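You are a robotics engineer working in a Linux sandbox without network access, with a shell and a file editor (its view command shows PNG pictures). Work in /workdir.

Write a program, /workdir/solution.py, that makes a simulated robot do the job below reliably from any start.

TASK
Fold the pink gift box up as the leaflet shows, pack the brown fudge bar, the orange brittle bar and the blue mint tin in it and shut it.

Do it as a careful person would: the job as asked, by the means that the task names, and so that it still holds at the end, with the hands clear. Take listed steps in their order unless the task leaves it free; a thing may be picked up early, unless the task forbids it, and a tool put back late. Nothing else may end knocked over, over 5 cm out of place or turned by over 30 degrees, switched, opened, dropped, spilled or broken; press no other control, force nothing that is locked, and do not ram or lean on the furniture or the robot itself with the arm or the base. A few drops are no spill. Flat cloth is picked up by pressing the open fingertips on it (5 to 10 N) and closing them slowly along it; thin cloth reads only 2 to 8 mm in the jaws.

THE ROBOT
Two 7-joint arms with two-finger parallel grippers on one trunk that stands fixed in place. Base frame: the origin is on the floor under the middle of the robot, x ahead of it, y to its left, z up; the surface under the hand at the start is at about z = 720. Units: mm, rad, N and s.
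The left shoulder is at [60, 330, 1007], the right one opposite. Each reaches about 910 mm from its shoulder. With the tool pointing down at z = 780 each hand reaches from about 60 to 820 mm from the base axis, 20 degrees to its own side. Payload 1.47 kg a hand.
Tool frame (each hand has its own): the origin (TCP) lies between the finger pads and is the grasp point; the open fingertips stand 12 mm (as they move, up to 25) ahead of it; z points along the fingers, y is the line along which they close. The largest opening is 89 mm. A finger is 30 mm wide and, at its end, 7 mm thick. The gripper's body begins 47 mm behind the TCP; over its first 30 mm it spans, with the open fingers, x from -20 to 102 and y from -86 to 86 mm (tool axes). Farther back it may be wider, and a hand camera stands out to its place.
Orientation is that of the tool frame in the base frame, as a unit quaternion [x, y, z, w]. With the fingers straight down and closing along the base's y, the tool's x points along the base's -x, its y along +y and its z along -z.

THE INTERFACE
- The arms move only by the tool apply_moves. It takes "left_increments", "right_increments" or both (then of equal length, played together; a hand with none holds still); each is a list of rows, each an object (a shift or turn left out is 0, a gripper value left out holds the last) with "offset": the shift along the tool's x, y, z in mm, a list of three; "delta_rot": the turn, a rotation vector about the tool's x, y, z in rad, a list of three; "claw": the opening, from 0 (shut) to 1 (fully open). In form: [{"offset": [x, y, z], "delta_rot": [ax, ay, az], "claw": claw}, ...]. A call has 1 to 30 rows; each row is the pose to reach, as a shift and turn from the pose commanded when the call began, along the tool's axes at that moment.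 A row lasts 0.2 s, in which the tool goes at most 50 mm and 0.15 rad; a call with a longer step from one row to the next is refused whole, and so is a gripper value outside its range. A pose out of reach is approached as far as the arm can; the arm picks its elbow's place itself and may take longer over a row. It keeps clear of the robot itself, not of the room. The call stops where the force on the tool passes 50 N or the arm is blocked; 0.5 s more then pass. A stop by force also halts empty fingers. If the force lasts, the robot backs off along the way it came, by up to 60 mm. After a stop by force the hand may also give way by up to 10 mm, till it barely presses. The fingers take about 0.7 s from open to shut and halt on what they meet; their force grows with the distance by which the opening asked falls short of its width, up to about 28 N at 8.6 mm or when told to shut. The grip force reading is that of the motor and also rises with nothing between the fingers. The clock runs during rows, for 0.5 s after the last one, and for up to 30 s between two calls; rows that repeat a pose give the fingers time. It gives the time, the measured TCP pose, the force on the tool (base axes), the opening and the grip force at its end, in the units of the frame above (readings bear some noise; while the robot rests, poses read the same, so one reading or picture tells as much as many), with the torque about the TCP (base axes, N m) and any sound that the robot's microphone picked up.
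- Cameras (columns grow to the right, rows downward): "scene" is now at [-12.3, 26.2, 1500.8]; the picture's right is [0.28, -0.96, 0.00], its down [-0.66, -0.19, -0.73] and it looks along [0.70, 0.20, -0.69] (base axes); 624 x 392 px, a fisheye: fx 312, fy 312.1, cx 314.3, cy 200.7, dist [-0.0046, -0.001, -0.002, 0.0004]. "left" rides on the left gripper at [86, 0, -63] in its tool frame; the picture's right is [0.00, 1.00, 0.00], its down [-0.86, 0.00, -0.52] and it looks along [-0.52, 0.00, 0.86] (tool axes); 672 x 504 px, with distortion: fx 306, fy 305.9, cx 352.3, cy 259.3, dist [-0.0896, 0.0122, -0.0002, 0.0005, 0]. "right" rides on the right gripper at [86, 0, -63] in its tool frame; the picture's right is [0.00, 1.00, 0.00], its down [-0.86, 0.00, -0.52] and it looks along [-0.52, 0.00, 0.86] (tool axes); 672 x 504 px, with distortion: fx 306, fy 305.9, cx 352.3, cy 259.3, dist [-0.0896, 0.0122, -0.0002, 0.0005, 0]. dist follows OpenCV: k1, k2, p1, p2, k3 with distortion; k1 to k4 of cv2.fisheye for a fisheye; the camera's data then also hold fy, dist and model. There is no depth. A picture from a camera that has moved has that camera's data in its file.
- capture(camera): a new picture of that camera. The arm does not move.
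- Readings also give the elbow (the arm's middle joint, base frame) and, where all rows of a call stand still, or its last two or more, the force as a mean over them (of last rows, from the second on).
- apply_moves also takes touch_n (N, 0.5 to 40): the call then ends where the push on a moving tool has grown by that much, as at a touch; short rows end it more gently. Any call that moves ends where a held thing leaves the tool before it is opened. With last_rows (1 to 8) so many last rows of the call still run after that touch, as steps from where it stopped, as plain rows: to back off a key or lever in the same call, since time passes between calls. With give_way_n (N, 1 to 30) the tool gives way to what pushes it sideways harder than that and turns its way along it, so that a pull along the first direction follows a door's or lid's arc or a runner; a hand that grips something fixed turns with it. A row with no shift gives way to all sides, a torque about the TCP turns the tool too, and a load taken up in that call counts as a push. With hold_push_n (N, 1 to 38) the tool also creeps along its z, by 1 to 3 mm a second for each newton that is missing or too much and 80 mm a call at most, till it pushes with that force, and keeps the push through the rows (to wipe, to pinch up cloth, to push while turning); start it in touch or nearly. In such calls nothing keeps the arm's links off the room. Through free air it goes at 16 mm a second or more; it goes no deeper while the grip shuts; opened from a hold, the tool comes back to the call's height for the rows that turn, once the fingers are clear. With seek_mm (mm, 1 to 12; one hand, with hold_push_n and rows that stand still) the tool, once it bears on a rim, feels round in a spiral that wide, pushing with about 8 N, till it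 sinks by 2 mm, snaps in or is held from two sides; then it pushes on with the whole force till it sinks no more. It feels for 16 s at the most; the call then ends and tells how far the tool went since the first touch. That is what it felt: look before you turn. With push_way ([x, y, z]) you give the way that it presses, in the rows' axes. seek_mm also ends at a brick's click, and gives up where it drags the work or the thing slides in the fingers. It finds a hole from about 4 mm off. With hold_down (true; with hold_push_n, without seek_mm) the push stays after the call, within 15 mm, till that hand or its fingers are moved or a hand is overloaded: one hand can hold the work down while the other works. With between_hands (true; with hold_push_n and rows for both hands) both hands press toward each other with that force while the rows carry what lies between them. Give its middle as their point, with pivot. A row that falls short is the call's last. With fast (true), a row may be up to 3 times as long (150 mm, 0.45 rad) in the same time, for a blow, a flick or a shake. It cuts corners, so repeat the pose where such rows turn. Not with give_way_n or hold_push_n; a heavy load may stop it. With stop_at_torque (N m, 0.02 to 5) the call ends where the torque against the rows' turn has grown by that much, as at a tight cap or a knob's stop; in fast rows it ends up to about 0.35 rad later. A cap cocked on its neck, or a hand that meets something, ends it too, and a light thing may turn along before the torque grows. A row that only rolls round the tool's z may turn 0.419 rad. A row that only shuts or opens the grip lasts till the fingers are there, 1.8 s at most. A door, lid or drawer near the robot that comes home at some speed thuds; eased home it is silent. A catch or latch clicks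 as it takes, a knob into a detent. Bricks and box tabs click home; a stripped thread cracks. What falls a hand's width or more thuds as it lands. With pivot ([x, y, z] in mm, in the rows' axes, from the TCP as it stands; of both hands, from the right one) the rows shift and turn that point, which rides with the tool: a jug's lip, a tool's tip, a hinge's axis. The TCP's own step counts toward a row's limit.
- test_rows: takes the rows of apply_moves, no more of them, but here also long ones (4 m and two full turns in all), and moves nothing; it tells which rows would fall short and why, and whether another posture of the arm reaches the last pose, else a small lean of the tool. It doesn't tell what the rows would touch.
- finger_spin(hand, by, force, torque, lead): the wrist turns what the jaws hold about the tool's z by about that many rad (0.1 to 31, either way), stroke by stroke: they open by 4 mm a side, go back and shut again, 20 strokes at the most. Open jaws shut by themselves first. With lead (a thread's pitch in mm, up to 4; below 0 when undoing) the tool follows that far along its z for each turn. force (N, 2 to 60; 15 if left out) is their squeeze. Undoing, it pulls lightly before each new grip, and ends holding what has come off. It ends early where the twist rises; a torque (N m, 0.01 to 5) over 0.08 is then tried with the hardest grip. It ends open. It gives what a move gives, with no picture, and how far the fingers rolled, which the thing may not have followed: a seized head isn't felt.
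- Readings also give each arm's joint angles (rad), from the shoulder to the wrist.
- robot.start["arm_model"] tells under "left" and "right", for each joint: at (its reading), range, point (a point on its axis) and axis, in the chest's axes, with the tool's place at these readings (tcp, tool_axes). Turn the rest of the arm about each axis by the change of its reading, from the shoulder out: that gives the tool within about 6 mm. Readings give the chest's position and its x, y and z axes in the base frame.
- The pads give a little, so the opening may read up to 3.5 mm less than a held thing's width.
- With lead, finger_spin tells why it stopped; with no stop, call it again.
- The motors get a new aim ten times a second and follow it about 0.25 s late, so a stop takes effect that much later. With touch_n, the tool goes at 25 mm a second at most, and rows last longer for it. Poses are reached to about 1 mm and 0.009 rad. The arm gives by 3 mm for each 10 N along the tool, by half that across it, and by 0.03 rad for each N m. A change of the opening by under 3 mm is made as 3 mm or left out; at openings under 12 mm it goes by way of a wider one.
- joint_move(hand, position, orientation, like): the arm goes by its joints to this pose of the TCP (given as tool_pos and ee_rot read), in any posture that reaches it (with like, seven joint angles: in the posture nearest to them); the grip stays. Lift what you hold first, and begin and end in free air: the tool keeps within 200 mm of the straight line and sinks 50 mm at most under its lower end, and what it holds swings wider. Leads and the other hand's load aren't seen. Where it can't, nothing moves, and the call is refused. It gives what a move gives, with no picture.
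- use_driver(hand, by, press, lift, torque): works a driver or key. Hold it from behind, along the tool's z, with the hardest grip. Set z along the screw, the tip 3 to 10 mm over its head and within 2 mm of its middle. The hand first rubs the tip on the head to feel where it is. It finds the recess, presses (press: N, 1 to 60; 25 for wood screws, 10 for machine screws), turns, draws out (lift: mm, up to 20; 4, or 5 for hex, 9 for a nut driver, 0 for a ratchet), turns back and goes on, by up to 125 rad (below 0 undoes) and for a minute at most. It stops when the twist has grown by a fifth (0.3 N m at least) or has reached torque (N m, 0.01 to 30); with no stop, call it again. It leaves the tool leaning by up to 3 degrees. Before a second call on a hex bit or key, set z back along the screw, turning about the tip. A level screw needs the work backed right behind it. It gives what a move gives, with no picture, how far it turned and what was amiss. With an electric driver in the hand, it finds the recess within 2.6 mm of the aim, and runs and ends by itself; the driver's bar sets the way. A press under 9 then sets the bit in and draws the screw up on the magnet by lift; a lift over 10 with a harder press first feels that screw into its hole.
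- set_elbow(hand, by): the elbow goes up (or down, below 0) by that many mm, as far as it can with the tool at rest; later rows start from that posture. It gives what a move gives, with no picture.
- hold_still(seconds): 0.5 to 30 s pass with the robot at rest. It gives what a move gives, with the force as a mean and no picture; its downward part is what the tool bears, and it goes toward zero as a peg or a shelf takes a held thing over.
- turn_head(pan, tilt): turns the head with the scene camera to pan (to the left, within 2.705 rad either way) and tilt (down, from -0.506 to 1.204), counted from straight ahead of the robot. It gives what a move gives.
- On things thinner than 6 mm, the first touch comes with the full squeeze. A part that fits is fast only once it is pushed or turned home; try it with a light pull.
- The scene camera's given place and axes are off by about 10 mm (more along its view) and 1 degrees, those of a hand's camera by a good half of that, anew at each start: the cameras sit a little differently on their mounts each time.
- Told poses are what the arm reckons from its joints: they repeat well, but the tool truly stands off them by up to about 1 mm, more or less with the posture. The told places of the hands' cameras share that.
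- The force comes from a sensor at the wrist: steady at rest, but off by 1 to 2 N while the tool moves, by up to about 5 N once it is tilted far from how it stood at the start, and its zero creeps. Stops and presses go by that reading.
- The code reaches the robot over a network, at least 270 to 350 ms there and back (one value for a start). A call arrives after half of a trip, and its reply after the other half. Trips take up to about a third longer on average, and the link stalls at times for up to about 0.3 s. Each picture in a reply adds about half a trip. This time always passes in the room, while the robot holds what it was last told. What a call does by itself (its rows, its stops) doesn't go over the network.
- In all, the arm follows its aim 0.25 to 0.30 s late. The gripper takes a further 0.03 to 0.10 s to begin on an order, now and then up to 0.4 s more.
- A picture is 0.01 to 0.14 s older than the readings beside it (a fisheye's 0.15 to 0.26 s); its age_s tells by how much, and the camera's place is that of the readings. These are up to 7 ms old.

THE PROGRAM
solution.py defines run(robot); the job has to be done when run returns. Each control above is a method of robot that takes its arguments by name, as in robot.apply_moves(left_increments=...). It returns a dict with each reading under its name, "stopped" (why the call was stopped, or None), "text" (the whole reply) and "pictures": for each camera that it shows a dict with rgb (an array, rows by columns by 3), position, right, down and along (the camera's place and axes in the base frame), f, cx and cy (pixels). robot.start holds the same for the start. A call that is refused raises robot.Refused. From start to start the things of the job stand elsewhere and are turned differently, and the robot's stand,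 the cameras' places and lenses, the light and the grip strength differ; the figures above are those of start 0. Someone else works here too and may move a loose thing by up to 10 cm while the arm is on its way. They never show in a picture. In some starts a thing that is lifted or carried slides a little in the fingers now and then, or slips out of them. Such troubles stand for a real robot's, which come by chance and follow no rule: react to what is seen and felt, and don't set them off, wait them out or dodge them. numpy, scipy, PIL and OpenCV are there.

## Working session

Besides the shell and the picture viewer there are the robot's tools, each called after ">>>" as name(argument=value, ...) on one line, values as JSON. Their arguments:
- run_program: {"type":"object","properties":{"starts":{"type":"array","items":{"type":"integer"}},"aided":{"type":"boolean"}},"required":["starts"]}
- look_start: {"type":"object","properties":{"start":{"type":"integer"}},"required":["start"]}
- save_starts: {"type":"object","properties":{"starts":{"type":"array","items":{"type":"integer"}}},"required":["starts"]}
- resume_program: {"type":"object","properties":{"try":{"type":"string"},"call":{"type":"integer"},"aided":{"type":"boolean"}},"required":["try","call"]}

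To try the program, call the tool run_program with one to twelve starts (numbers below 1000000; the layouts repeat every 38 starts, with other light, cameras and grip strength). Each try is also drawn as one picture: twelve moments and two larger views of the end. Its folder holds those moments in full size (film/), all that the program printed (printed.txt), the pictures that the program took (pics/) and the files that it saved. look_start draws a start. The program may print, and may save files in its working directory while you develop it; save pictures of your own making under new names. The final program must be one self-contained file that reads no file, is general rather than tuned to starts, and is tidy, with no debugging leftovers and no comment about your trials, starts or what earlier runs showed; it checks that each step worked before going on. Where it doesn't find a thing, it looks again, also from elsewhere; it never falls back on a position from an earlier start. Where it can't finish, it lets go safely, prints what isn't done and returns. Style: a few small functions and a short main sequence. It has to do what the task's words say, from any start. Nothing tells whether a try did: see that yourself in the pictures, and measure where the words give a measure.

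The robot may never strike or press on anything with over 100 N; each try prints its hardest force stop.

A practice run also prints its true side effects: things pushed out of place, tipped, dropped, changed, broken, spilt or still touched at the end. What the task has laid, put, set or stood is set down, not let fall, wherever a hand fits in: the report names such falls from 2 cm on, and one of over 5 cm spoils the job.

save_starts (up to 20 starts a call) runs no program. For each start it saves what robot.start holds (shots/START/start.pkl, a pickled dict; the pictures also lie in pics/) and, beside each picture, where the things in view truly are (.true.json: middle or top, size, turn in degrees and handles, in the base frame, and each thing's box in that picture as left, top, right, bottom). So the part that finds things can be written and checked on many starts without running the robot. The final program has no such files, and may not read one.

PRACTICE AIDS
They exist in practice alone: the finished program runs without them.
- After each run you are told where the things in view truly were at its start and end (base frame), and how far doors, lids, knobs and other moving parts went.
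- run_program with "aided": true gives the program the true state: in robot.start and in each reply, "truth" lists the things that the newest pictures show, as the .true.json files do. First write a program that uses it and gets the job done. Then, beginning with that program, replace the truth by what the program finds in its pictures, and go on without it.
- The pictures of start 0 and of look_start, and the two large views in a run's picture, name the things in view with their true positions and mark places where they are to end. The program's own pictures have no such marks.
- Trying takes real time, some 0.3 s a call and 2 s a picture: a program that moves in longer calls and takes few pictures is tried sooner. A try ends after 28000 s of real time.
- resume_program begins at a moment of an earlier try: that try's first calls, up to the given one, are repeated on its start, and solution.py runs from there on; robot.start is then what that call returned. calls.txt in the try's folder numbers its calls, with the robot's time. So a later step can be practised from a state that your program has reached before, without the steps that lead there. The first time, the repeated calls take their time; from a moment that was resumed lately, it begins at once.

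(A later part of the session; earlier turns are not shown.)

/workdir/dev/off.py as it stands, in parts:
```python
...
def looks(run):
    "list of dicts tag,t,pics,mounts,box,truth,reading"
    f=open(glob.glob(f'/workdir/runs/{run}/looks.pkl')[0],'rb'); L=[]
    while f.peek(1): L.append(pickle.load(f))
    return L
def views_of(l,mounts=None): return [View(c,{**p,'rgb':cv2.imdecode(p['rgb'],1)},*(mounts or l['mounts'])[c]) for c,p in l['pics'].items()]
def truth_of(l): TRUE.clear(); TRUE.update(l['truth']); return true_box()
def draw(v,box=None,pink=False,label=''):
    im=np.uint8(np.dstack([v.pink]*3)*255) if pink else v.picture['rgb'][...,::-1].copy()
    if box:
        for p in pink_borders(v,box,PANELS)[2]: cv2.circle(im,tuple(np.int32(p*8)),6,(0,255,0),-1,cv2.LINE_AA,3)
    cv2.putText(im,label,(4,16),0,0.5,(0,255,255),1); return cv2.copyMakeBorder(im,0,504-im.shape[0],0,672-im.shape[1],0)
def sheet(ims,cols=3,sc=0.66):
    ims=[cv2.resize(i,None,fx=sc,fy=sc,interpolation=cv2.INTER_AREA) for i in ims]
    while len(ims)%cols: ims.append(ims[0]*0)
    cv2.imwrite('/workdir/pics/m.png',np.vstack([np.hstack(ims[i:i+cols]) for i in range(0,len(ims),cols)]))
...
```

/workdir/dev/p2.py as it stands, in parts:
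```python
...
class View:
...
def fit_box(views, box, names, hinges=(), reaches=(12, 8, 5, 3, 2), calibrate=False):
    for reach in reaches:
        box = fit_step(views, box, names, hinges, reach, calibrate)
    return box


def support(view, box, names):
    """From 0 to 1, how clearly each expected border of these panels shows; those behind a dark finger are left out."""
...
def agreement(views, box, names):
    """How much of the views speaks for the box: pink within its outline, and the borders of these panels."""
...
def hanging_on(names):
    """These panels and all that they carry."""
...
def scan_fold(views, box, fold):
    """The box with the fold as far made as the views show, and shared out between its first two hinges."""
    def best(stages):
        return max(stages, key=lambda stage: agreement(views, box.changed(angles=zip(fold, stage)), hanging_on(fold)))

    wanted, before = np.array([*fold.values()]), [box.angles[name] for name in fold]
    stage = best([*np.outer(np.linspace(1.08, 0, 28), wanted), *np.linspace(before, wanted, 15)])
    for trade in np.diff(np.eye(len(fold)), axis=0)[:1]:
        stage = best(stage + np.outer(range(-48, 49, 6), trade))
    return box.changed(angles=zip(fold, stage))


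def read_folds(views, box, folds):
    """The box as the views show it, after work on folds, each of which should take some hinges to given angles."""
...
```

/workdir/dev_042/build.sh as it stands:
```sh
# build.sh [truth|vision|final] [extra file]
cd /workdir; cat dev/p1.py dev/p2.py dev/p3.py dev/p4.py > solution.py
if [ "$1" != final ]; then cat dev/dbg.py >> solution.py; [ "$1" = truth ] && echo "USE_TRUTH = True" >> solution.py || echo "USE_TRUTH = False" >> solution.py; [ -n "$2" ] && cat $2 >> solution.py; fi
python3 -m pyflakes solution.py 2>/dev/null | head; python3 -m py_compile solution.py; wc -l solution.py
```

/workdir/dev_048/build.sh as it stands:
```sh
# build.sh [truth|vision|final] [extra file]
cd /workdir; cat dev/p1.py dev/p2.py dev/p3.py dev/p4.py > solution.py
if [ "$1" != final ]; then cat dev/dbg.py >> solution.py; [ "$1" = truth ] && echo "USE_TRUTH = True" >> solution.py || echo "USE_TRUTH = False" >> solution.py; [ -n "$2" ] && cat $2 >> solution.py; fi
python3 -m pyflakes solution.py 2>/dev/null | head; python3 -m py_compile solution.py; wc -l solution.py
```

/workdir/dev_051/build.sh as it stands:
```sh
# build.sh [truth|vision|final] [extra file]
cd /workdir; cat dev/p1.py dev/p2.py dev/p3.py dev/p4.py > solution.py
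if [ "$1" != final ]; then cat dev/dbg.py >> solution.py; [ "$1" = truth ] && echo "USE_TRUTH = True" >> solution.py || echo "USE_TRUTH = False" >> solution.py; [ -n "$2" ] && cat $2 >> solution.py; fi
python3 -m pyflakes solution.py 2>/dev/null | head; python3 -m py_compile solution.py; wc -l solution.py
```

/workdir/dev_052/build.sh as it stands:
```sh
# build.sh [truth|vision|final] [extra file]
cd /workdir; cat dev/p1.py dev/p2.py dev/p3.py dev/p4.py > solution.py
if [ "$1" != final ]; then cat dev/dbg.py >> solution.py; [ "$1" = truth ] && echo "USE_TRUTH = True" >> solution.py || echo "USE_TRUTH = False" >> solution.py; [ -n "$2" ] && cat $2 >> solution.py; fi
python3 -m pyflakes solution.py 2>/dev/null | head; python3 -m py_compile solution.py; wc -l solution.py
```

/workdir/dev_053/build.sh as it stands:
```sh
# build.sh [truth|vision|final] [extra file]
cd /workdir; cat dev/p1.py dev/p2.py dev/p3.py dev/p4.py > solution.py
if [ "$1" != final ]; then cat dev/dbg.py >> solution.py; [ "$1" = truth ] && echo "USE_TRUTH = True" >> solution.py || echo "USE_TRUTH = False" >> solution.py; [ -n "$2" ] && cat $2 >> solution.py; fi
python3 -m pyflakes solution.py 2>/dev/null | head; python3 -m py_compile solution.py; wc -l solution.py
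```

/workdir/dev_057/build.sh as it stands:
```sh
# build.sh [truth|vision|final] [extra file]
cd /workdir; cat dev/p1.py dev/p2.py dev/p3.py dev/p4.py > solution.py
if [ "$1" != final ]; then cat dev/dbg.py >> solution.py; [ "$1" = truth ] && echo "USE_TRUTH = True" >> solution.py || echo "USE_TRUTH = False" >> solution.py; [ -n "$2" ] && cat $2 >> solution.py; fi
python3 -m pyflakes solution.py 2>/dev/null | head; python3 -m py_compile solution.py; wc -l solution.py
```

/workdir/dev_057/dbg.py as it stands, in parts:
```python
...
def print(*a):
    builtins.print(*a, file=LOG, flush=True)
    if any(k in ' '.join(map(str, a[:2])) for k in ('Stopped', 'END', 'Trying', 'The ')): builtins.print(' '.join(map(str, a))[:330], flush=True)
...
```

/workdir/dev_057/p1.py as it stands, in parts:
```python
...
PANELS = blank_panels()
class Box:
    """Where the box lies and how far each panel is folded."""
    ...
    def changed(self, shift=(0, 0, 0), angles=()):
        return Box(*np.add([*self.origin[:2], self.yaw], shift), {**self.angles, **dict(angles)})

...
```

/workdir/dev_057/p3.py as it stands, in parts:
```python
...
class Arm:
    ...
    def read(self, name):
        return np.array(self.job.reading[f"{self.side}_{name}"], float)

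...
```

```bash
cd /workdir && sed -n 420,810p dev/p4.py
```

```text
def plan_route(job, goal):
    """Shoves that take the blank to goal: turning wherever there is room for it, else dragging."""
    def remaining(box):
        return goal.to_base(BLANK_MIDDLE) - box.to_base(BLANK_MIDDLE)

    box, route = job.box, []
    while len(route) < 8:
        angle, distance = np.clip(wrap(goal.yaw - box.yaw), -50, 50), np.linalg.norm(remaining(box))
        spins = [plan_spin(job, box, angle, edge) for edge in ((109, 157), (77, -125)) if abs(angle) > 5]
        spins = [spin for spin in spins if spin.cost < 1 or distance < 16]
        if spins:
            route.append(min(spins, key=lambda spin: 100 * spin.cost + np.linalg.norm(remaining(spin.boxes[-1]))))
        elif distance >= 16:
            route.append(plan_drag(job, box, remaining(box) * min(1, 170 / distance)))
        else:
            break
        box = route[-1].boxes[-1]
    return route


def put_aside(job, sweets, area):
    """Carry one sweet that lies in the area to a free place; returns whether there was one."""
    area, spots = KDTree(area[:, :2]), AREA[::2, ::2].reshape(-1, 3)
    for sweet in sweets:
        size = SWEETS[sweet.name]
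        spine = sweet.middle + np.outer([-0.5, 0, 0.5], heading(sweet.yaw)) * (size["length"] - size["width"])
        if area.query(spine[:, :2])[0].min() < 34:
            cost = unfitness(job, spots, area, [other for other in sweets if other is not sweet])
            carry(job, sweet, spots[np.argmin(cost + np.linalg.norm(spots - sweet.middle, axis=1))], range(0, 360, 30))
            return True
    return False


def shove_blank(shove):
    arm, first = shove.arm, shove.poses[0]
    arm.hover(first)
    arm.press(first, shove.force)
    arm.push([shifted(arm.aim, pose.position - first.position) for pose in shove.poses[1:]], shove.force, -UP, 8)


def work_toward(job, goal):
    """Put one sweet aside that is in the blank's way, or else shove the blank once; returns whether that was needed."""
    sweets = find_sweets(job, SWEETS, chain([find_box(job)], job.overviews()))
    route = plan_route(job, goal)
    boxes = [job.box] + [box for shove in route for box in shove.boxes]
    fingers = [pose.position for shove in route for pose in shove.poses]
    if put_aside(job, sweets, np.vstack([swept_area(boxes), boxes[-1].to_base(FINGER_ROOM), *fingers])):
        return True
    if route:
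        shove_blank(route[0])
    return bool(route)


def lay_ready(job):
    """Slide the blank to where both hands can work on it, with the sweets out of the way."""
    goal = None
    for _ in range(32):
        try:
            if goal is None:
                look_round(job)
                goal = work_place(job)
            if not work_toward(job, goal):
                return survey(job)
        except Failed as reason:
            print(f"Trying again to lay the blank ready: {reason}")
    raise Failed("could not lay the blank ready")


# ---------------------------------------------------------------- folding

LOCKED_WALL = 12
Hold = namedtuple("Hold", "x y camera lean toward force bias", defaults=[(0, 0, 0)])
CREASES = {
    "far side": ((-81.5, 15), Hold(35, -10, 90, 25, 270, 33, (-5, 0, 0))),
    "near side": ((81.5, 15), Hold(-35, -10, 90, 25, 270, 33, (5, 0, 0))),
    "far wing": ((-77, 158), Hold(35, 133, 90, 25, 270, 33, (-5, 0, 0))),
    "near wing": ((77, 158), Hold(-35, 133, 90, 25, 270, 33, (5, 0, 0))),
    "flap": ((0, 198.6), Hold(0, 118, 180, 22, 270, 33, (0, 5, 0))),
}


def pinned(job, worker, start, hold):
    """Bring the worker over its start, look once more, and have the other hand pin the card down."""
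    holder = next(arm for arm in job.arms if arm is not worker)
    axes = pointing(hold.camera, hold.lean, hold.toward)
    lowest = -np.sign(axes[2, :2].round(1)) * [FINGER, 4]
    pose = finger_pose(job.box, (hold.x, hold.y, CARD), axes, lowest)
    worker.hover(start)
    holder.hover(pose)
    check_box(job, worker.side, holder.side)
    return holder.holding(pose, hold.force, job.box.axes @ hold.bias)


def crease(job, name, angle, seconds):
    """Get under the panel's edge, turn the panel over to that angle and keep it there for a while."""
    hinge, hold = CREASES[name]
    arm, length, out = job.hands()[1], PANELS[name]["length"], PANELS[name]["out"]
    radius = 0.75 * length

    def on_back(a):
        return np.array([radius * cos(a) + 1.5 * sin(a), 2 + radius * sin(a) - 1.5 * cos(a)])

    stroke = Stroke(arm, job.box, hinge, out)
    with pinned(job, arm, stroke.pose(length + 9, 0), hold):
        if job.box.angles[name] < 20:
            stroke.pry(length, 15, 38)
        else:
            arm.descend(stroke.pose(length + 14, 4))
        under = [(length * cos(a) - 4, 1 + length * (sin(a) - sin(14))) for a in range(14, 55, 5)]
        stroke.drive([(length + 1, 1), *under], 40)
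        stroke.drive([(6, 0.65 * length), *map(on_back, np.linspace(90, angle, 7))], 5)
        aim = on_back(angle)
        for _ in range(3):
            short = azimuth(on_back(angle) - [0, 2]) - azimuth(stroke.place() - [0, 2])
            if short < 3 or np.linalg.norm(arm.force()) > 22:
                break
            aim += on_back(angle) - stroke.place()
            stroke.drive([aim] * 2, 3)
        job.call("hold_still", seconds=seconds)
        stroke.glide([*map(on_back, np.linspace(angle, 90, 5)), (length, radius), (length, 60)], 8)


def fold_sides(job):
    for side in ("far", "near"):
        fold = {f"{side} side": 95, f"{side} front ear": -42, f"{side} back ear": -42}
        achieve(job, f"fold the {side} side up", lambda: crease(job, f"{side} side", 156, 8),
                [fold], lambda wall, *ears: wall > 86)


def sweep_ears(job, end):
    """Sweep both ears at the front (-1) or back (1) end far into the box, lifting their tips over the slots."""
    arm = job.hands()[end > 0]
    hold = Hold(0, -85, 90, 20, 270, 15) if end > 0 else Hold(0, 110, 270, 20, 90, 15)

    def behind(side, a):
        along, face = np.array([-side * sin(a), end * cos(a), 0]), np.array([side * cos(a), end * sin(a), 0])
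        lean = np.interp(a, (-30, 45, 110, 152), (0, 30, 30, 0)) * (end < 0)
        height = 6 + np.interp(a, (-30, 55, 110, 152), (0, 1.5, 6, 1)) * (end < 0)
        tip = [81.5 * side, 53.2 * end, height] + 33 * along + face * (1.5 + np.abs(face) @ [FINGER, 4, 0])
        return finger_pose(job.box, tip, pointing(180, lean, 270))

    with pinned(job, arm, behind(1, -75), hold):
        for side in (1, -1):
            arm.glide([lifted(behind(side, -75), 60)])
            arm.descend(behind(side, -75))
            arm.drive([behind(side, a) for a in [*np.linspace(-75, 152, 17), *[152] * (10 if end > 0 else 1)]])
            arm.glide([*(behind(side, a) for a in np.linspace(152, 60, 6)), lifted(behind(side, 60), 60)])


def fold_ears(job):
    for name, end in (("back", 1), ("front", -1)):
        achieve(job, f"fold the {name} ears in", lambda: sweep_ears(job, end),
                [{f"{side} {name} ear": 85} for side in ("near", "far")], lambda *ears: min(ears) > 60)


def roll_front(job, arm):
    """Raise the front wall, roll its top over the ears and press the inner wall down part of the way."""
    if sum(job.box.angles[name] for name in ("front", "top", "inner")) < 25:
        Stroke(arm, job.box, (10, -99), 270).pry(40.5, 13, 52)
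    stroke = Stroke(arm, job.box, (-42, 0), 270)
    rising = [(56.6 + 78 * cos(a), 78 * sin(a) - 9) for a in np.linspace(9, 60, 10)]
    stroke.drive([(153, 3), (141, 1), (137, 1), *rising, (74, 61), (57, 61), (40, 60)], 6)
    stroke.drive([(20, 54), (-5, 43), (-2, 28), (3, 20), (8, 15)], 5)
    job.call("hold_still", seconds=3)
    stroke.glide([(0, 24), (-3, 43), (25, 62), (45, 80), (45, 100)], 10)


def straddle_pose(box, y, z, lean, width=None):
    """The inner fingertip at y, z; with no width given, the outer one just outside the front wall."""
    width = width or (y + 58.5) / cos(lean)
    return finger_pose(box, (-42, y, z), pointing(180, lean, 270), (0, width / 2), width)


def pinch_front(job, arm):
    """Straddle the front wall and squeeze the inner wall against it till its tabs drop into their slots."""
    start = straddle_pose(job.box, -110, 56, 35, 44)
    arm.hover(start, 100)
    arm.glide([arm.aim._replace(width=44), start], 12)
    try:
        for points in ([(-65, 59, 35, 44), (-42, 55, 35, 44), (-26, 45, 33, 42)],
                       [(-26, 33, 18), (-27.5, 20, 5), (-28, 4, 0)], [(-36, 4, 0), (-44, 4, 0), (-50, 4, 0)]):
            poses = [straddle_pose(job.box, *point) for point in points]
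            if arm.move(poses, 5) and arm.move(poses[-1:], 5):
                arm.drive(poses[-1:], 5)
        arm.grip(0)
        for _ in range(10):
            if arm.read("width") > LOCKED_WALL:
                arm.move([shifted(arm.aim, 2.5 * UP * (arm.force()[2] > -9))] * 3)
        if not 2 * CARD < arm.read("width") <= LOCKED_WALL:
            raise Failed("the inner wall did not go home")
    finally:
        arm.grip(max(30, arm.read("width")))
        arm.rise(70)


def fold_front(job):
    arm = job.hands()[0]

    def fold():
        start = Stroke(arm, job.box, (10, 0), 270).pose(149, 0)
        with pinned(job, arm, start, Hold(45, 25, -15, 15, 60, 33, (0, -5, 0))):
            if job.box.angles["front"] < 72:
                roll_front(job, arm)
            pinch_front(job, arm)

    locked = {"front": 89, "top": 80, "inner": 99}
    achieve(job, "lock the front wall", fold, [locked], lambda front, *rest: front > 72)
    job.box = job.box.changed(angles={**locked, "near front ear": 90, "far front ear": 90})


def fold_lid_edges(job):
    for name in ("far wing", "near wing"):
        achieve(job, f"fold the {name} in", lambda: crease(job, name, 160, 6), [{name: 96}], lambda wing: wing > 89)
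    achieve(job, "fold the flap in", lambda: crease(job, "flap", 104, 0.5), [{"flap": 58}], lambda flap: flap > 35)


def lift_lid(job):
    """Pry the lid off the table by the flap's crease, get under it and swing it up together with the back wall."""
    arm = job.hands()[1]
    stroke = Stroke(arm, job.box, (0, 0), 90)
    with pinned(job, arm, stroke.pose(236, 0), Hold(0, -20, 270, 25, 270, 25, (0, 3, 0))):
        arm.descend(stroke.pose(236, 8))
        stroke.drive([(208, 5)], 8)
        if job.box.angles["back"] + job.box.angles["lid"] < 12:
            arm.touch(stroke.pose(208, 0))
            stroke.origin[2] += stroke.place()[1] - 0.5
            stroke.push_in([(208, 0)] * 10, 9)
            edge = stroke.place()[0]
            arm.aim = stroke.pose(edge, -2)
            stroke.push_in([(edge - 110 * (1 - cos(a)), 110 * sin(a)) for a in np.linspace(0, 22, 12)], 9)
            stroke.drive([(183, 58), (172, 72)], 6)
            stroke.glide([(195, 55), (214, 34), (214, 5)], 12)
        stroke.drive([(203, 3), (189, 4)], 8)
        stroke.drive([(182, 25), (165, 55), (145, 45, 18), (115.5, 27.5, 35)], 8)
        stroke.drive([(56.7 + 66 * cos(a), 1.5 + 66 * sin(a), 35) for a in np.linspace(30, 84, 7)], 6)
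        job.call("hold_still", seconds=3)
        stroke.glide([(120, 56, 35), (195, 58, 10), (200, 180)], 15)


def raise_lid(job):
    achieve(job, "raise the lid", lambda: lift_lid(job),
            [{"back": 34, "lid": 23}], lambda back, lid: back > 20 and back + lid > 38)


# ---------------------------------------------------------------- packing and shutting

SEATS = {"fudge bar": (-38, 4.5, CARD), "brittle bar": (38, 4.5, CARD), "mint tin": (0, 3, CARD)}
RIDGE_WAY = np.array([0, -sin(12), -cos(12)])
RIDGE_FORCE = 21


def spread_bars(job, arm):
    """Open the fingers between the bars, which slides them to the sides and leaves room for the tin."""
    def between(width):
        return finger_pose(job.box, (0, 6, 5.5), pointing(270), width=width)

    arm.hover(between(0))
    arm.grip(0)
    arm.descend(between(0))
    arm.drive([between(width) for width in (8, 16, 24, 28, 32, 32, 20, 20)])


def look_inside(job):
    """The sweets that lie flat on the box's floor."""
    view = next(view for view in see_box(job, stand_over) if view.camera == job.hands()[0].side)
    inside = {}
    for name, seat in sorted(product(SEATS, SEATS), key=lambda pair: pair[0] != pair[1]):
        sweet = inside.get(name) or fit_sweet(view, name, job.box.to_base(SEATS[seat]))
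        if sweet.score > 0.42 and all(np.linalg.norm(sweet.middle - other.middle) > 25 for other in inside.values()):
            inside[name] = sweet
    return inside


def is_seated(box, sweet):
    """Whether the sweet lies where it leaves room for the others and for the flap."""
    x, y, _ = box.to_box(sweet.middle) - SEATS[sweet.name]
    if sweet.name == "mint tin":
        return abs(x) < 12 and abs(y) < 18
    outward = x * np.sign(SEATS[sweet.name][0])
    return -5 < outward < 20 and -5.5 < y < 8 and abs(wrap(sweet.yaw - box.yaw - 90, 180)) < 10


def pack_next(job, name, inside):
    """Do the next thing that this sweet needs to get to its seat."""
    seat, cameras = SEATS[name], [270]
    if name == "mint tin":
        far, near = (job.box.to_box(inside[bar].middle)[0] for bar in ("fudge bar", "brittle bar"))
        if near - far < 94:
            return spread_bars(job, job.hands()[0])
        seat, cameras = np.add(seat, [(far + near) / 2, 0, 0]), [0, 180]
    job.hands()[0].park()
    sweet = inside.get(name) or find_sweets(job, [name], job.overviews())[0]
    carry(job, sweet, job.box.to_base(seat), [azimuth(job.box.axes @ heading(a)) for a in cameras])


def pack_sweets(job):
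    for _ in range(14):
        inside = look_inside(job)
        missing = [name for name in SEATS if name not in inside or not is_seated(job.box, inside[name])]
        if not missing:
            return
        try:
            pack_next(job, missing[0], inside)
        except Failed as reason:
            print(f"Trying again to pack the {missing[0]}: {reason}")
    raise Failed(f"could not pack the {missing[0]}")


def roll_lid(arm, box, lean):
    """Rock the fingers that pin the lid's ridge to that lean, which the lid then takes."""
    pivot = box.to_box(arm.aim.position + arm.aim.axes @ [7, 0, tip_length(0)])
    now = np.degrees(np.arccos(-arm.aim.axes[2, 2]))
    leans = [*np.linspace(now, lean, int(abs(lean - now) / 2.5) + 2)[1:], lean]
    arm.push([finger_pose(box, pivot, pointing(90, a, 90), (7, 0)) for a in leans],
             RIDGE_FORCE, box.axes @ RIDGE_WAY, hold_down=True)


def close_lid(job):
    """One hand rocks the lid down by its ridge while the other tucks the flap in behind the front wall."""
    fore, aft = job.hands()
    box = job.box
    front, back = Stroke(fore, box, (0, 0), 270), Stroke(aft, box, (0, 0), 90)
    fore.hover(front.pose(75, 48.5, 30))
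    aft.hover(back.pose(195, 58, 10))
    check_box(job, fore.side)
    fore.grip(0)
    front.glide([(75, 90, 30)], 30)
    fore.press(front.pose(47, 47, 30), 12, hold_down=True)
    back.glide([(195, 58, 10)], 30)
    back.drive([(120, 56, 35)], 30)
    back.drive([(52, 56, 35)], 8)
    back.drive([(39.5, 55.8, 35)], 4)
    aft.push([aft.aim] * 8, RIDGE_FORCE, box.axes @ RIDGE_WAY, hold_down=True)
    shift = aft.relieve(RIDGE_FORCE, box.axes @ RIDGE_WAY, box.axes[:, :1])
    fore.glide([shifted(fore.aim, box.axes @ [0, -30, 20])], 10)
    roll_lid(aft, box, 23)
    tuck = [(38.1 + 23 * cos(a) + 1.5 * sin(a), 80.7 - 23 * sin(a) + 1.5 * cos(a), 10) for a in range(10, 86, 15)]
    front.drive([(85, 90, 10), tuck[0]], 10)
    front.drive([*tuck[1:], (40.5, 52, 10)], 4)
    roll_lid(aft, box, 18)
    front.drive([(40.5, 48, 10)], 4)
    for lean in (14, 9):
        roll_lid(aft, box, lean)
    fore.drive([shifted(fore.aim, box.axes @ [0, -25, 10])], 6)
    fore.glide([shifted(fore.aim, box.axes @ [0, -45, 30])])
    for lean in (4, -2):
        roll_lid(aft, box, lean)
    aft.drive([shifted(aft.aim, 16 * UP - shift)], 2)


def shut_box(job):
    achieve(job, "shut the box", lambda: close_lid(job),
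            [{"back": 87, "lid": 95, "flap": 85}], lambda back, lid, flap: back + lid > 175)


# ---------------------------------------------------------------- the job

STEPS = {
    "lay the blank ready": lay_ready,
    "fold the sides up": fold_sides,
    "fold the ears in": fold_ears,
    "lock the front wall": fold_front,
    "fold the wings and the flap in": fold_lid_edges,
    "raise the back wall and the lid": raise_lid,
    "pack the sweets": pack_sweets,
    "shut the box": shut_box,
}


def run(robot):
    job, left = Job(robot), list(STEPS)
    try:
        while left:
            STEPS[left[0]](job)
            left.pop(0)
        print("The box is folded, packed and shut.")
    except Failed as reason:
        print(f"Stopped: {reason}. Not done: {'; '.join(left)}.")
    for arm in job.arms:
        try:
            arm.park()
        except Failed as reason:
            print(f"The {arm.side} hand could not be taken away: {reason}")
```

```bash
cd /workdir && cat dev/tv3.py; cat dev/off.py; ls -d */ | head -50; ls runs 2>/dev/null | tail -40
```

```text
exec(open('/workdir/dev/off.py').read())
def wanted_for(tag,t,prev):
    ch=lambda n: abs(t.angles[n]-prev.angles[n])
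    if 'look_inside' in tag: return {}
    if 'fold_sides' in tag:
        s='near' if t.angles['near side']>5 else 'far'; return {s+' side':95,s+' front ear':-42,s+' back ear':-42}
    if 'fold_ears' in tag:
        e='front' if t.angles['near front ear']>0 else 'back'; return {f'near {e} ear':85,f'far {e} ear':85}
    if 'fold_front' in tag: return {'front':89,'top':80,'inner':99}
    if 'fold_lid' in tag: return {'flap':55} if t.angles['flap']>5 else {'near wing':95} if prev.angles['far wing']>5 else {'far wing':95}
    if 'raise_lid' in tag: return {'back':33,'lid':23}
    if 'shut_box' in tag: return {'back':87,'lid':95,'flap':85}
    return {}
for run in sys.argv[1:]:
    L=[l for l in looks(run) if 'see_box' in l['tag']]
    box=prev=truth_of(L[0]); worst=np.zeros(3)
    for l in L:
        t=truth_of(l); V=views_of(l,pickle.load(open(f'/workdir/runs/{run}/cams.pkl','rb')) if glob.glob(f'/workdir/runs/{run}/cams.pkl') else None); w=wanted_for(l['tag'],t,prev); t0=time.time()
        old=box; box=read_folds(V,box,[{n:a for n,a in w.items() if s in n} for s in ('near','far')] if len(w)==2 and 'ear' in str(w) else [w] if w else [])
        e=np.r_[t.to_box(box.origin)[:2],wrap(box.yaw-t.yaw)]; sh=np.concatenate([support(v,box,PANELS) for v in V]).mean()
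        off=np.concatenate([support(v,fit_box(V,box.changed((40,30,10)),PANELS),PANELS) for v in V]).mean() if w else 0
        if not w: worst=np.maximum(worst,abs(e))
        bad=[n for n in w if abs(box.angles[n]-t.angles[n])>4]
        if bad or abs(e).max()>2 or sh<.6 or off>.25: print('%4d'%l['t'],e,'%.2f/%.2f'%(sh,off),'| BAD' if bad else '',brief(box,bad),'true' if bad else '',brief(t,bad))
        prev=t
        if 'look_inside' in l['tag']: box=old
        if box.angles['front']>70: box=box.changed(angles={'front':89,'top':80,'inner':99,'near front ear':90,'far front ear':90})
    print(run,'worst',worst)
import pickle,json,time,sys,glob
exec(''.join(open('/workdir/dev/p%d.py'%i).read() for i in (1,2,3,4)))
np.set_printoptions(precision=1,suppress=True,linewidth=200)
_d=open('/workdir/dev/dbg.py').read(); TRUE={}
exec(_d[_d.index('NAMES ='):_d.index('def where')]+_d[_d.index('def true_box'):_d.index('import builtins')])
def shot(s):
    st=pickle.load(open(f'/workdir/shots/{s}/start.pkl','rb')); T={}
    for c in ('scene','left','right'):
        for t in json.load(open(f'/workdir/shots/{s}/pics/000_{c}.true.json'))['things']: T[t['name']]=t
    return st,[View(c,st['pictures'][c],np.zeros(6)) for c in ('scene','left','right')],T
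def looks(run):
    "list of dicts tag,t,pics,mounts,box,truth,reading"
    f=open(glob.glob(f'/workdir/runs/{run}/looks.pkl')[0],'rb'); L=[]
    while f.peek(1): L.append(pickle.load(f))
    return L
def views_of(l,mounts=None): return [View(c,{**p,'rgb':cv2.imdecode(p['rgb'],1)},*(mounts or l['mounts'])[c]) for c,p in l['pics'].items()]
def truth_of(l): TRUE.clear(); TRUE.update(l['truth']); return true_box()
def draw(v,box=None,pink=False,label=''):
    im=np.uint8(np.dstack([v.pink]*3)*255) if pink else v.picture['rgb'][...,::-1].copy()
    if box:
        for p in pink_borders(v,box,PANELS)[2]: cv2.circle(im,tuple(np.int32(p*8)),6,(0,255,0),-1,cv2.LINE_AA,3)
    cv2.putText(im,label,(4,16),0,0.5,(0,255,255),1); return cv2.copyMakeBorder(im,0,504-im.shape[0],0,672-im.shape[1],0)
def sheet(ims,cols=3,sc=0.66):
    ims=[cv2.resize(i,None,fx=sc,fy=sc,interpolation=cv2.INTER_AREA) for i in ims]
    while len(ims)%cols: ims.append(ims[0]*0)
    cv2.imwrite('/workdir/pics/m.png',np.vstack([np.hstack(ims[i:i+cols]) for i in range(0,len(ims),cols)]))
def job_of(l):
    job=Job.__new__(Job); job.reading=l['reading']; job.arms=[Arm(job,s) for s in ('left','right')]
    job.table=Table.__new__(Table); vars(job.table).update(l['table']); job.cameras,job.box=l['mounts'],Box(*l['box']); return job
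def pic(run,n,mounts=None):
    p=glob.glob(f'/workdir/runs/{run}/pics/{n:03d}_*.png')[0]; c=p[:-4].split('_')[-1]
    d=json.load(open(p[:-3]+'json')); d={k:(np.array(v) if isinstance(v,list) else v) for k,v in d.items()}; d['rgb']=cv2.imread(p)[...,::-1]
    return View(c,d,*(mounts[c] if mounts else (np.zeros(6),None)))
def pic_numbers(run): return [(int(p.split('/')[-1][:3]),p[:-4].split('_')[-1]) for p in sorted(glob.glob(f'/workdir/runs/{run}/pics/*.png'))]
def survey_of(run):
    N=pic_numbers(run); seq=''.join(c[0] for n,c in N); i=seq.rindex('slllrrr')
    views=[pic(run,n) for n,c in N[i:i+7]]
    box=fit_box(views,search_box(views[0],Box(0,0,0),range(0,360,4)),PANELS,reaches=WIDE_SEARCH+(2,2),calibrate=True)
    return box,{v.camera:(v.mount,v.white) for v in views}
__pycache__/
dev/
dev_042/
dev_048/
dev_051/
dev_052/
dev_053/
dev_057/
pics/
runs/
shots/
start0/
052_start53
052_start54
052_start55
052_start56
052_start58
052_start60
052_start64
052_start65
052_start66
052_start67
053_start43
053_start46
053_start50
053_start56
053_start59
053_start63
053_start67
053_start69
053_start70
053_start71
053_start72
053_start75
054_start59
055_start59
056_start59
057_start76
057_start77
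057_start78
057_start79
057_start80
057_start81
057_start82
057_start83
057_start84
057_start85
057_start86
057_start87
058_start79
059_start79
060_start79
```

```bash
cd /workdir && nproc && (for r in 053_start43 053_start46 053_start50 053_start56 053_start63 053_start67 053_start69 053_start70; do (OMP_NUM_THREADS=1 timeout 500 python3 dev/tv3.py $r > /tmp/tv3_$r.txt 2>&1 &) ; done; sleep 200; for r in /tmp/tv3_053*.txt; do grep -E "BAD|worst|Error" $r | cut -c1-200 | head -8; done)
```

```text
2
 677 [0.  0.4 0.1] 0.97/0.06 | BAD inner=95 true inner=100
 923 [ 0.2 -0.6  0.1] 0.91/0.04 | BAD lid=22 true lid=26
053_start43 worst [0.1 0.3 0.3]
1066 [ 0.3 -0.1 -0.2] 0.93/0.07 | BAD lid=88 flap=72 true lid=93 flap=86
053_start46 worst [0.5 0.8 0.1]
 964 [ 0.5  0.2 -0.1] 0.95/0.08 | BAD front=85 inner=95 true front=89 inner=100
053_start50 worst [0.9 1.1 0.3]
1118 [-0.7 -0.9  0.4] 0.96/0.08 | BAD flap=82 true flap=86
053_start56 worst [0.2 0.8 0.5]
 740 [-0.4  1.3  0.2] 0.98/0.10 | BAD front=85 inner=95 true front=89 inner=100
053_start63 worst [1.  0.8 0.1]
 807 [0.3 0.1 0.5] 0.90/0.08 | BAD inner=95 true inner=100
053_start67 worst [0.7 1.1 0.4]
 646 [ 0.   0.1 -0.1] 0.97/0.10 | BAD front=84 inner=95 true front=89 inner=100
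 886 [0.2 1.1 0.7] 0.91/0.17 | BAD back=35 lid=21 true back=31 lid=25
053_start69 worst [0.1 1.  0.7]
 548 [ 0.9  1.1 -0.3] 0.93/0.06 | BAD inner=95 true inner=100
1046 [ 0.3 -0.5 -0.7] 0.90/0.08 | BAD lid=88 flap=72 true lid=94 flap=86
053_start70 worst [0.1 0.4 0.2]
```

```bash
cd /workdir && cat > dev/t12.py <<'E'
exec(open('/workdir/dev/off.py').read())
for d in sorted(glob.glob('/workdir/runs/0[45]*/looks.pkl')):
    run=d.split('/')[-2]
    if run[:3] not in sys.argv[1:]: continue
    for l in looks(run):
        if 'shut_box' in l['tag'] and 'see_box' in l['tag']:
            t=truth_of(l); V=views_of(l)
            b=read_folds(V,Box(*l['box']),[{'back':87,'lid':95,'flap':85}])
            sh=np.concatenate([support(v,b,PANELS) for v in V]+[np.zeros(20)]).mean()
            print(run,'seen %.0f+%.0f=%.1f flap %.0f'%(b.angles['back'],b.angles['lid'],b.angles['back']+b.angles['lid'],b.angles['flap']),'true %.0f+%.0f=%.1f'%(t.angles['back'],t.angles['lid'],t.angles['back']+t.angles['lid']),'%.2f'%sh,flush=True)
E
(OMP_NUM_THREADS=1 python3 dev/t12.py 053 > /tmp/a.txt 2>&1 &) ; OMP_NUM_THREADS=1 python3 dev/t12.py 052 051 2>&1 | head -40; cat /tmp/a.txt
```

```text
051_start39 seen 87+88=175.3 flap 75 true 87+93=180.2 0.83
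051_start41 seen 88+87=175.1 flap 76 true 87+94=180.3 0.81
051_start42 seen 84+96=179.5 flap 82 true 87+94=180.5 0.87
051_start44 seen 86+93=179.2 flap 85 true 87+94=180.5 0.84
051_start45 seen 87+89=176.4 flap 82 true 87+94=180.5 0.82
051_start47 seen 88+86=174.5 flap 73 true 87+94=181.0 0.80
051_start48 seen 85+94=179.6 flap 82 true 87+94=181.2 0.88
051_start57 seen 86+92=178.4 flap 82 true 87+94=180.8 0.86
051_start73 seen 88+91=178.2 flap 82 true 87+94=180.8 0.83
052_start51 seen 84+94=178.5 flap 82 true 87+94=181.3 0.81
052_start52 seen 85+95=180.0 flap 82 true 87+94=180.9 0.83
052_start53 seen 84+95=178.9 flap 82 true 87+93=179.9 0.86
052_start54 seen 106+74=179.4 flap 86 true 87+94=180.7 0.74
052_start55 seen 88+88=176.0 flap 77 true 87+94=180.6 0.80
052_start58 seen 87+89=175.9 flap 82 true 87+94=181.4 0.86
052_start60 seen 85+95=180.1 flap 85 true 87+94=180.3 0.83
052_start64 seen 86+93=179.1 flap 82 true 87+94=180.5 0.87
052_start65 seen 87+89=175.7 flap 82 true 87+94=181.3 0.85
052_start66 seen 87+89=175.9 flap 82 true 87+94=180.5 0.87
053_start43 seen 85+94=179.6 flap 82 true 87+94=181.3 0.88
053_start46 seen 87+88=175.4 flap 72 true 87+93=180.0 0.88
053_start50 seen 84+95=179.0 flap 82 true 87+94=180.6 0.87
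053_start56 seen 84+95=178.4 flap 82 true 87+94=180.4 0.89
053_start59 seen 54+134=187.8 flap 88 true 87+95=181.7 0.09
053_start59 seen 108+91=199.0 flap 92 true 87+95=181.7 0.08
053_start59 seen 81+101=182.1 flap 85 true 87+95=181.7 0.08
053_start59 seen 52+130=182.6 flap 85 true 87+95=181.7 0.12
053_start63 seen 86+93=178.8 flap 82 true 87+94=180.5 0.88
053_start67 seen 85+94=179.7 flap 85 true 87+94=181.3 0.81
053_start69 seen 85+94=179.2 flap 82 true 87+94=181.3 0.85
053_start70 seen 88+88=175.6 flap 72 true 87+94=180.5 0.85
053_start71 seen 87+87=174.8 flap 72 true 87+94=181.2 0.86
053_start72 seen 85+93=178.4 flap 82 true 87+93=179.6 0.87
053_start75 seen 88+89=177.3 flap 81 true 87+94=180.5 0.88
```

```bash
cd /workdir && cat dev/mockall.sh && bash dev/build.sh final && bash dev/mockall.sh 2>&1 | tail -45 | cut -c1-170
```

```text
cd /workdir; (ARMS=5 python3 dev/mock.py $(seq 0 18) > /tmp/m1.txt 2>&1 & ARMS=5 python3 dev/mock.py $(seq 19 37) > /tmp/m2.txt 2>&1; wait); cat /tmp/m1.txt /tmp/m2.txt | uniq | grep -v 'wall.*overviews/park/hover:l' | grep -B1 -v '^[0-9]' | grep -v '^--' | cut -c1-170 | head -60; grep -E '^(24|33) ' /tmp/m2.txt
1629 solution.py
11 546,-45,-70 -> 536,12,0 r:b0[-0.2]>430,-260 rS50(0.0) rS20(-0.2) rD170(0.3) l:f0[0.0] r:b0[-0.1] r:m-20[0.6] t=971 pics=106
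      pack_sweets wall 12 pack_next/carry/carry/pick_up/hover:r
18 589,-183,-63 -> 530,-19,-180 r:f0[-0.2]>440,-370 rS-50(-0.1) rS-50(0.3) rD137(-0.0) rS-17(-0.2) rD29(-0.0) r:f0[-0.2] r:b0[-0.1] r:m20[0.3] t=1027 pics=110
   sink 25 to 795 ['carry', 'carry', 'bring']
24 647,259,26 -> 520,80,5 l:f0[-0.1]>340,300 r:b0[0.0]>650,-110 lS-21(-0.4) lD170(-0.2) lD65(-0.0) l:f0[-0.1] r:b-20[0.9] l:m35[0.9] t=993 pics=110
33 532,-515,-37 -> 487,-99,173 r:f0[-0.2]>310,-550 r:b0[-0.3]>710,-200 r:m20[0.0]>830,-330 rS-50(-0.3) rD170(-0.4) rS-50(-0.4) rS-50(-0.5) rD170(-0.2) rD51(-0.1) r:f-20[0
```

```bash
cd /workdir && cat > dev/t13.py <<'E'
exec(open('/workdir/dev/off.py').read())
ims=[]
for run in sys.argv[1:]:
    for l in looks(run):
        if 'shut_box' in l['tag'] and 'see_box' in l['tag']:
            t=truth_of(l); V=views_of(l); fold={'back':87,'lid':95,'flap':85}
            b0=fit_box(V,Box(*l['box']),set(PANELS)-hanging_on(fold),['near side','far side'])
            print(run,{k:round(float(a)) for k,a in b0.angles.items()},'\n true',{k:round(float(a)) for k,a in t.angles.items()})
            print(' along',[(round(s,2),round(agreement(V,b0.changed(angles=zip(fold,s*np.array([87,95,85]))),hanging_on(fold)))) for s in np.linspace(1.08,0,28)[:9]])
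            print(' lid',[(a,round(agreement(V,b0.changed(angles=zip(fold,[87,a,85])),hanging_on(fold)))) for a in range(75,100,2)])
            s=scan_fold(V,b0,fold); print(' scan',[round(float(s.angles[n])) for n in fold])
            b=read_folds(V,Box(*l['box']),[fold])
            ims+=[draw(v,b) for v in V]
            break
sheet(ims,3,0.9)
E
python3 dev/t13.py 051_start47 053_start71 2>&1 | sed 's/np.float64//g'
```

```text
051_start47 {'base': 0, 'front': 89, 'top': 80, 'inner': 99, 'back': 34, 'lid': 22, 'flap': 56, 'near side': 89, 'near wing': 93, 'near tab': 0, 'near front ear': 90, 'near back ear': 88, 'far side': 92, 'far wing': 100, 'far tab': 0, 'far front ear': 90, 'far back ear': 89} 
 true {'base': 0, 'front': 89, 'top': 81, 'inner': 98, 'back': 87, 'lid': 94, 'flap': 85, 'near side': 91, 'near wing': 93, 'near tab': 0, 'near front ear': 90, 'near back ear': 89, 'far side': 91, 'far wing': 100, 'far tab': 0, 'far front ear': 90, 'far back ear': 89}
 along [((1.08), 357), ((1.04), 367), ((1.0), 373), ((0.96), 385), ((0.92), 326), ((0.88), 267), ((0.84), 227), ((0.8), 189), ((0.76), 159)]
 lid [(75, 303), (77, 314), (79, 325), (81, 338), (83, 358), (85, 380), (87, 388), (89, 386), (91, 388), (93, 374), (95, 373), (97, 373), (99, 373)]
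 scan [90, 85, 82]
053_start71 {'base': 0, 'front': 89, 'top': 80, 'inner': 99, 'back': 33, 'lid': 23, 'flap': 56, 'near side': 90, 'near wing': 94, 'near tab': 0, 'near front ear': 90, 'near back ear': 86, 'far side': 92, 'far wing': 97, 'far tab': 0, 'far front ear': 90, 'far back ear': 88} 
 true {'base': 0, 'front': 89, 'top': 81, 'inner': 98, 'back': 87, 'lid': 94, 'flap': 85, 'near side': 91, 'near wing': 95, 'near tab': 0, 'near front ear': 90, 'near back ear': 89, 'far side': 91, 'far wing': 98, 'far tab': 0, 'far front ear': 90, 'far back ear': 89}
 along [((1.08), 441), ((1.04), 451), ((1.0), 465), ((0.96), 484), ((0.92), 421), ((0.88), 374), ((0.84), 332), ((0.8), 296), ((0.76), 269)]
 lid [(75, 395), (77, 404), (79, 414), (81, 426), (83, 440), (85, 464), (87, 485), (89, 487), (91, 480), (93, 466), (95, 465), (97, 465), (99, 464)]
 scan [90, 85, 82]
```

View /workdir/pics/m.png

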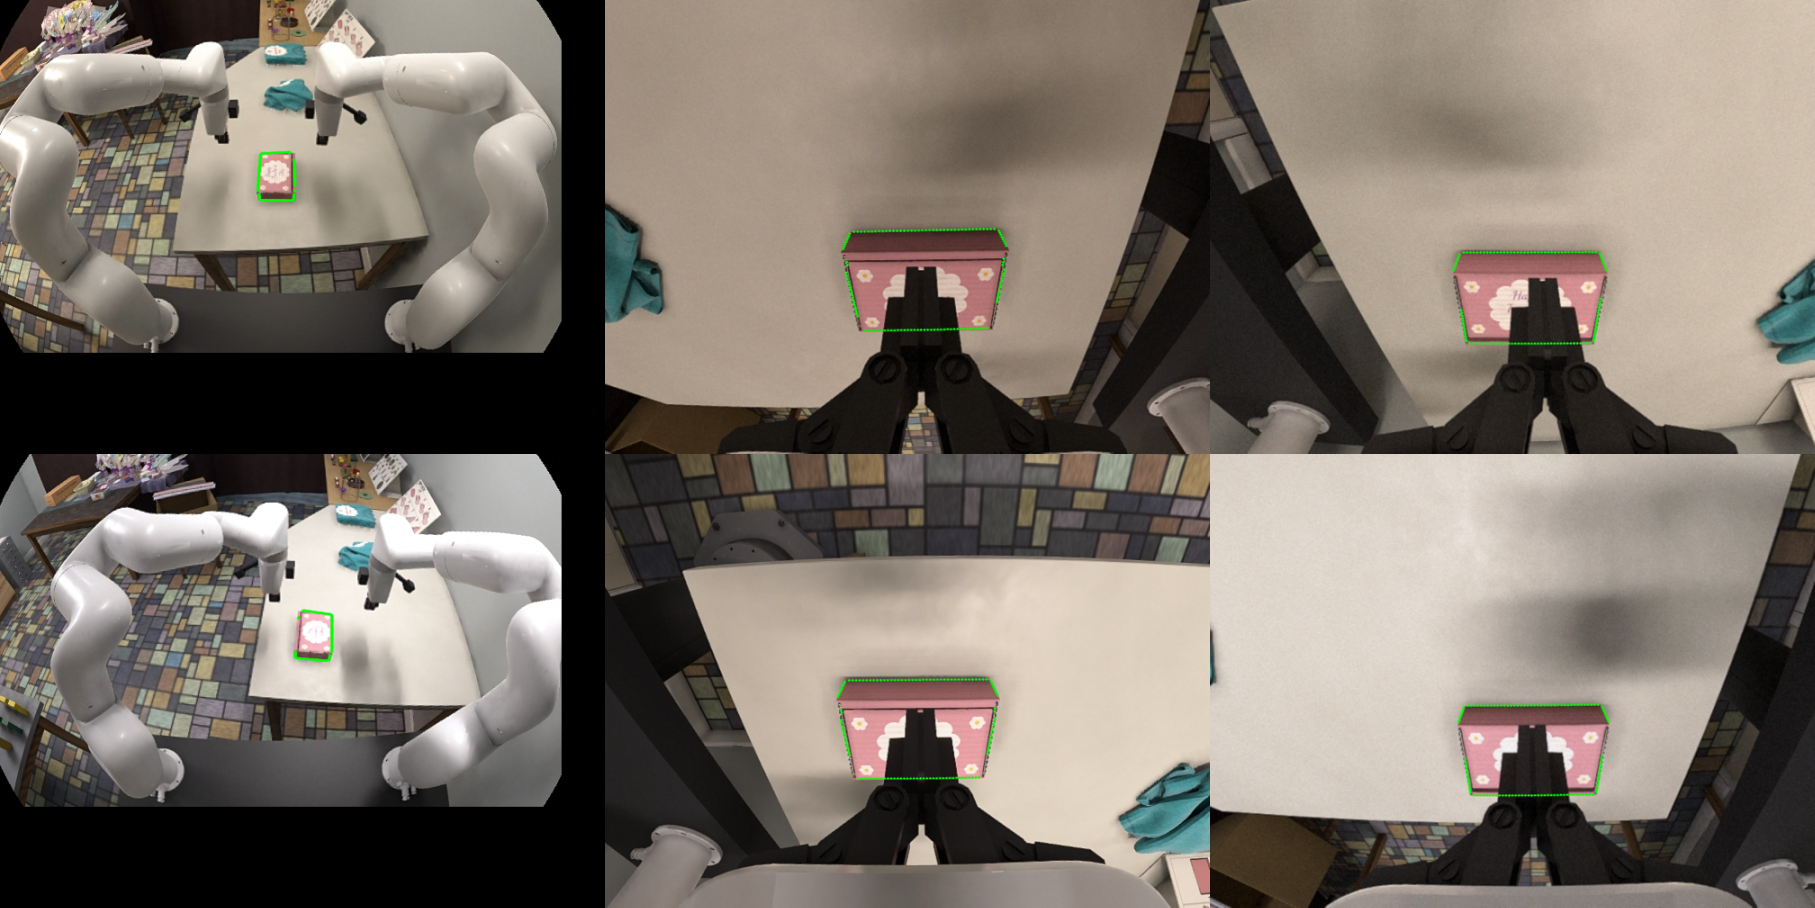

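```bash
cd /workdir && cat dev/ed.py && python3 - <<'E'
exec(open('/workdir/dev/ed.py').read())
s=open('dev/p2.py').read()
old='''        stage = best(stage + np.outer(range(-48, 49, 6), trade))
'''
new='''        stage = best([stage, *(stage + np.outer(stage[0] - np.linspace(0, wanted[0], 15), trade))])
'''
assert old in s; open('dev/p2.py','w').write(s.replace(old,new))
s=open('dev/p4.py').read()
assert 'back + lid > 175' in s; open('dev/p4.py','w').write(s.replace('back + lid > 175','back + lid > 171'))
E
(OMP_NUM_THREADS=1 python3 dev/t12.py 053 048 > /tmp/a.txt 2>&1 &) ; OMP_NUM_THREADS=1 python3 dev/t12.py 052 051 2>&1 | head -40; sleep 20; cat /tmp/a.txt
```

```text
def cut(s,a,b,new):
    i=s.index(a); j=s.index(b,i); return s[:i]+new+s[j:]
def rep(s,a,b):
    assert s.count(a)==1,(a,s.count(a)); return s.replace(a,b)
def load(n): return open('/workdir/dev/%s.py'%n).read()
def save(n,s): open('/workdir/dev/%s.py'%n,'w').write(s)
051_start39 seen 85+93=178.7 flap 81 true 87+93=180.2 0.82
051_start41 seen 86+92=178.1 flap 82 true 87+94=180.3 0.83
051_start42 seen 84+95=179.1 flap 82 true 87+94=180.5 0.87
051_start44 seen 86+93=179.2 flap 85 true 87+94=180.5 0.84
051_start45 seen 86+92=178.8 flap 82 true 87+94=180.5 0.83
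051_start47 seen 86+91=177.8 flap 82 true 87+94=181.0 0.81
051_start48 seen 86+93=179.0 flap 82 true 87+94=181.2 0.87
051_start57 seen 87+89=176.1 flap 82 true 87+94=180.8 0.89
051_start73 seen 87+92=178.1 flap 82 true 87+94=180.8 0.83
052_start51 seen 86+92=178.1 flap 82 true 87+94=181.3 0.81
052_start52 seen 85+95=180.0 flap 82 true 87+94=180.9 0.83
052_start53 seen 85+94=178.5 flap 82 true 87+93=179.9 0.86
052_start54 seen 86+95=180.5 flap 85 true 87+94=180.7 0.80
052_start55 seen 86+93=179.5 flap 81 true 87+94=180.6 0.79
052_start58 seen 86+92=178.4 flap 82 true 87+94=181.4 0.84
052_start60 seen 85+95=180.1 flap 85 true 87+94=180.3 0.83
052_start64 seen 86+92=178.2 flap 82 true 87+94=180.5 0.86
052_start65 seen 86+93=178.4 flap 82 true 87+94=181.3 0.86
052_start66 seen 86+92=178.3 flap 82 true 87+94=180.5 0.86
048_start40 seen 87+92=179.3 flap 82 true 87+96=183.0 0.87
048_start49 seen 86+92=178.6 flap 82 true 87+94=180.5 0.82
048_start50 seen 49+44=92.8 flap 49 true 51+42=92.9 0.91
048_start50 seen 49+44=93.3 flap 50 true 52+42=93.4 0.90
048_start50 seen 49+44=93.4 flap 51 true 52+42=93.4 0.90
048_start50 seen 52+42=94.2 flap 54 true 52+42=93.4 0.89
048_start61 seen 87+92=179.3 flap 82 true 87+96=183.0 0.85
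048_start62 seen 85+95=179.9 flap 82 true 87+96=183.0 0.87
048_start68 seen 86+92=178.4 flap 82 true 87+95=181.5 0.86
048_start74 seen 87+90=176.3 flap 82 true 87+95=181.5 0.85
053_start43 seen 86+94=179.5 flap 82 true 87+94=181.3 0.88
053_start46 seen 85+94=179.0 flap 82 true 87+93=180.0 0.88
053_start50 seen 85+94=178.7 flap 82 true 87+94=180.6 0.87
053_start56 seen 84+95=178.4 flap 82 true 87+94=180.4 0.89
053_start59 seen 55+133=187.4 flap 88 true 87+95=181.7 0.09
053_start59 seen -1+195=194.4 flap 92 true 87+95=181.7 0.10
053_start59 seen 88+95=182.8 flap 85 true 87+95=181.7 0.07
053_start59 seen 50+132=181.8 flap 85 true 87+95=181.7 0.12
053_start63 seen 86+93=178.8 flap 82 true 87+94=180.5 0.88
053_start67 seen 85+94=179.7 flap 85 true 87+94=181.3 0.81
053_start69 seen 85+94=179.2 flap 82 true 87+94=181.3 0.85
053_start70 seen 85+94=179.1 flap 82 true 87+94=180.5 0.87
053_start71 seen 85+90=175.4 flap 82 true 87+94=181.2 0.88
053_start72 seen 86+92=178.1 flap 82 true 87+93=179.6 0.86
053_start75 seen 87+94=181.2 flap 82 true 87+94=180.5 0.90
```

```bash
cd /workdir && bash dev/build.sh final && rm -rf dev_061 && cp -r dev dev_061
```

```text
1629 solution.py
```

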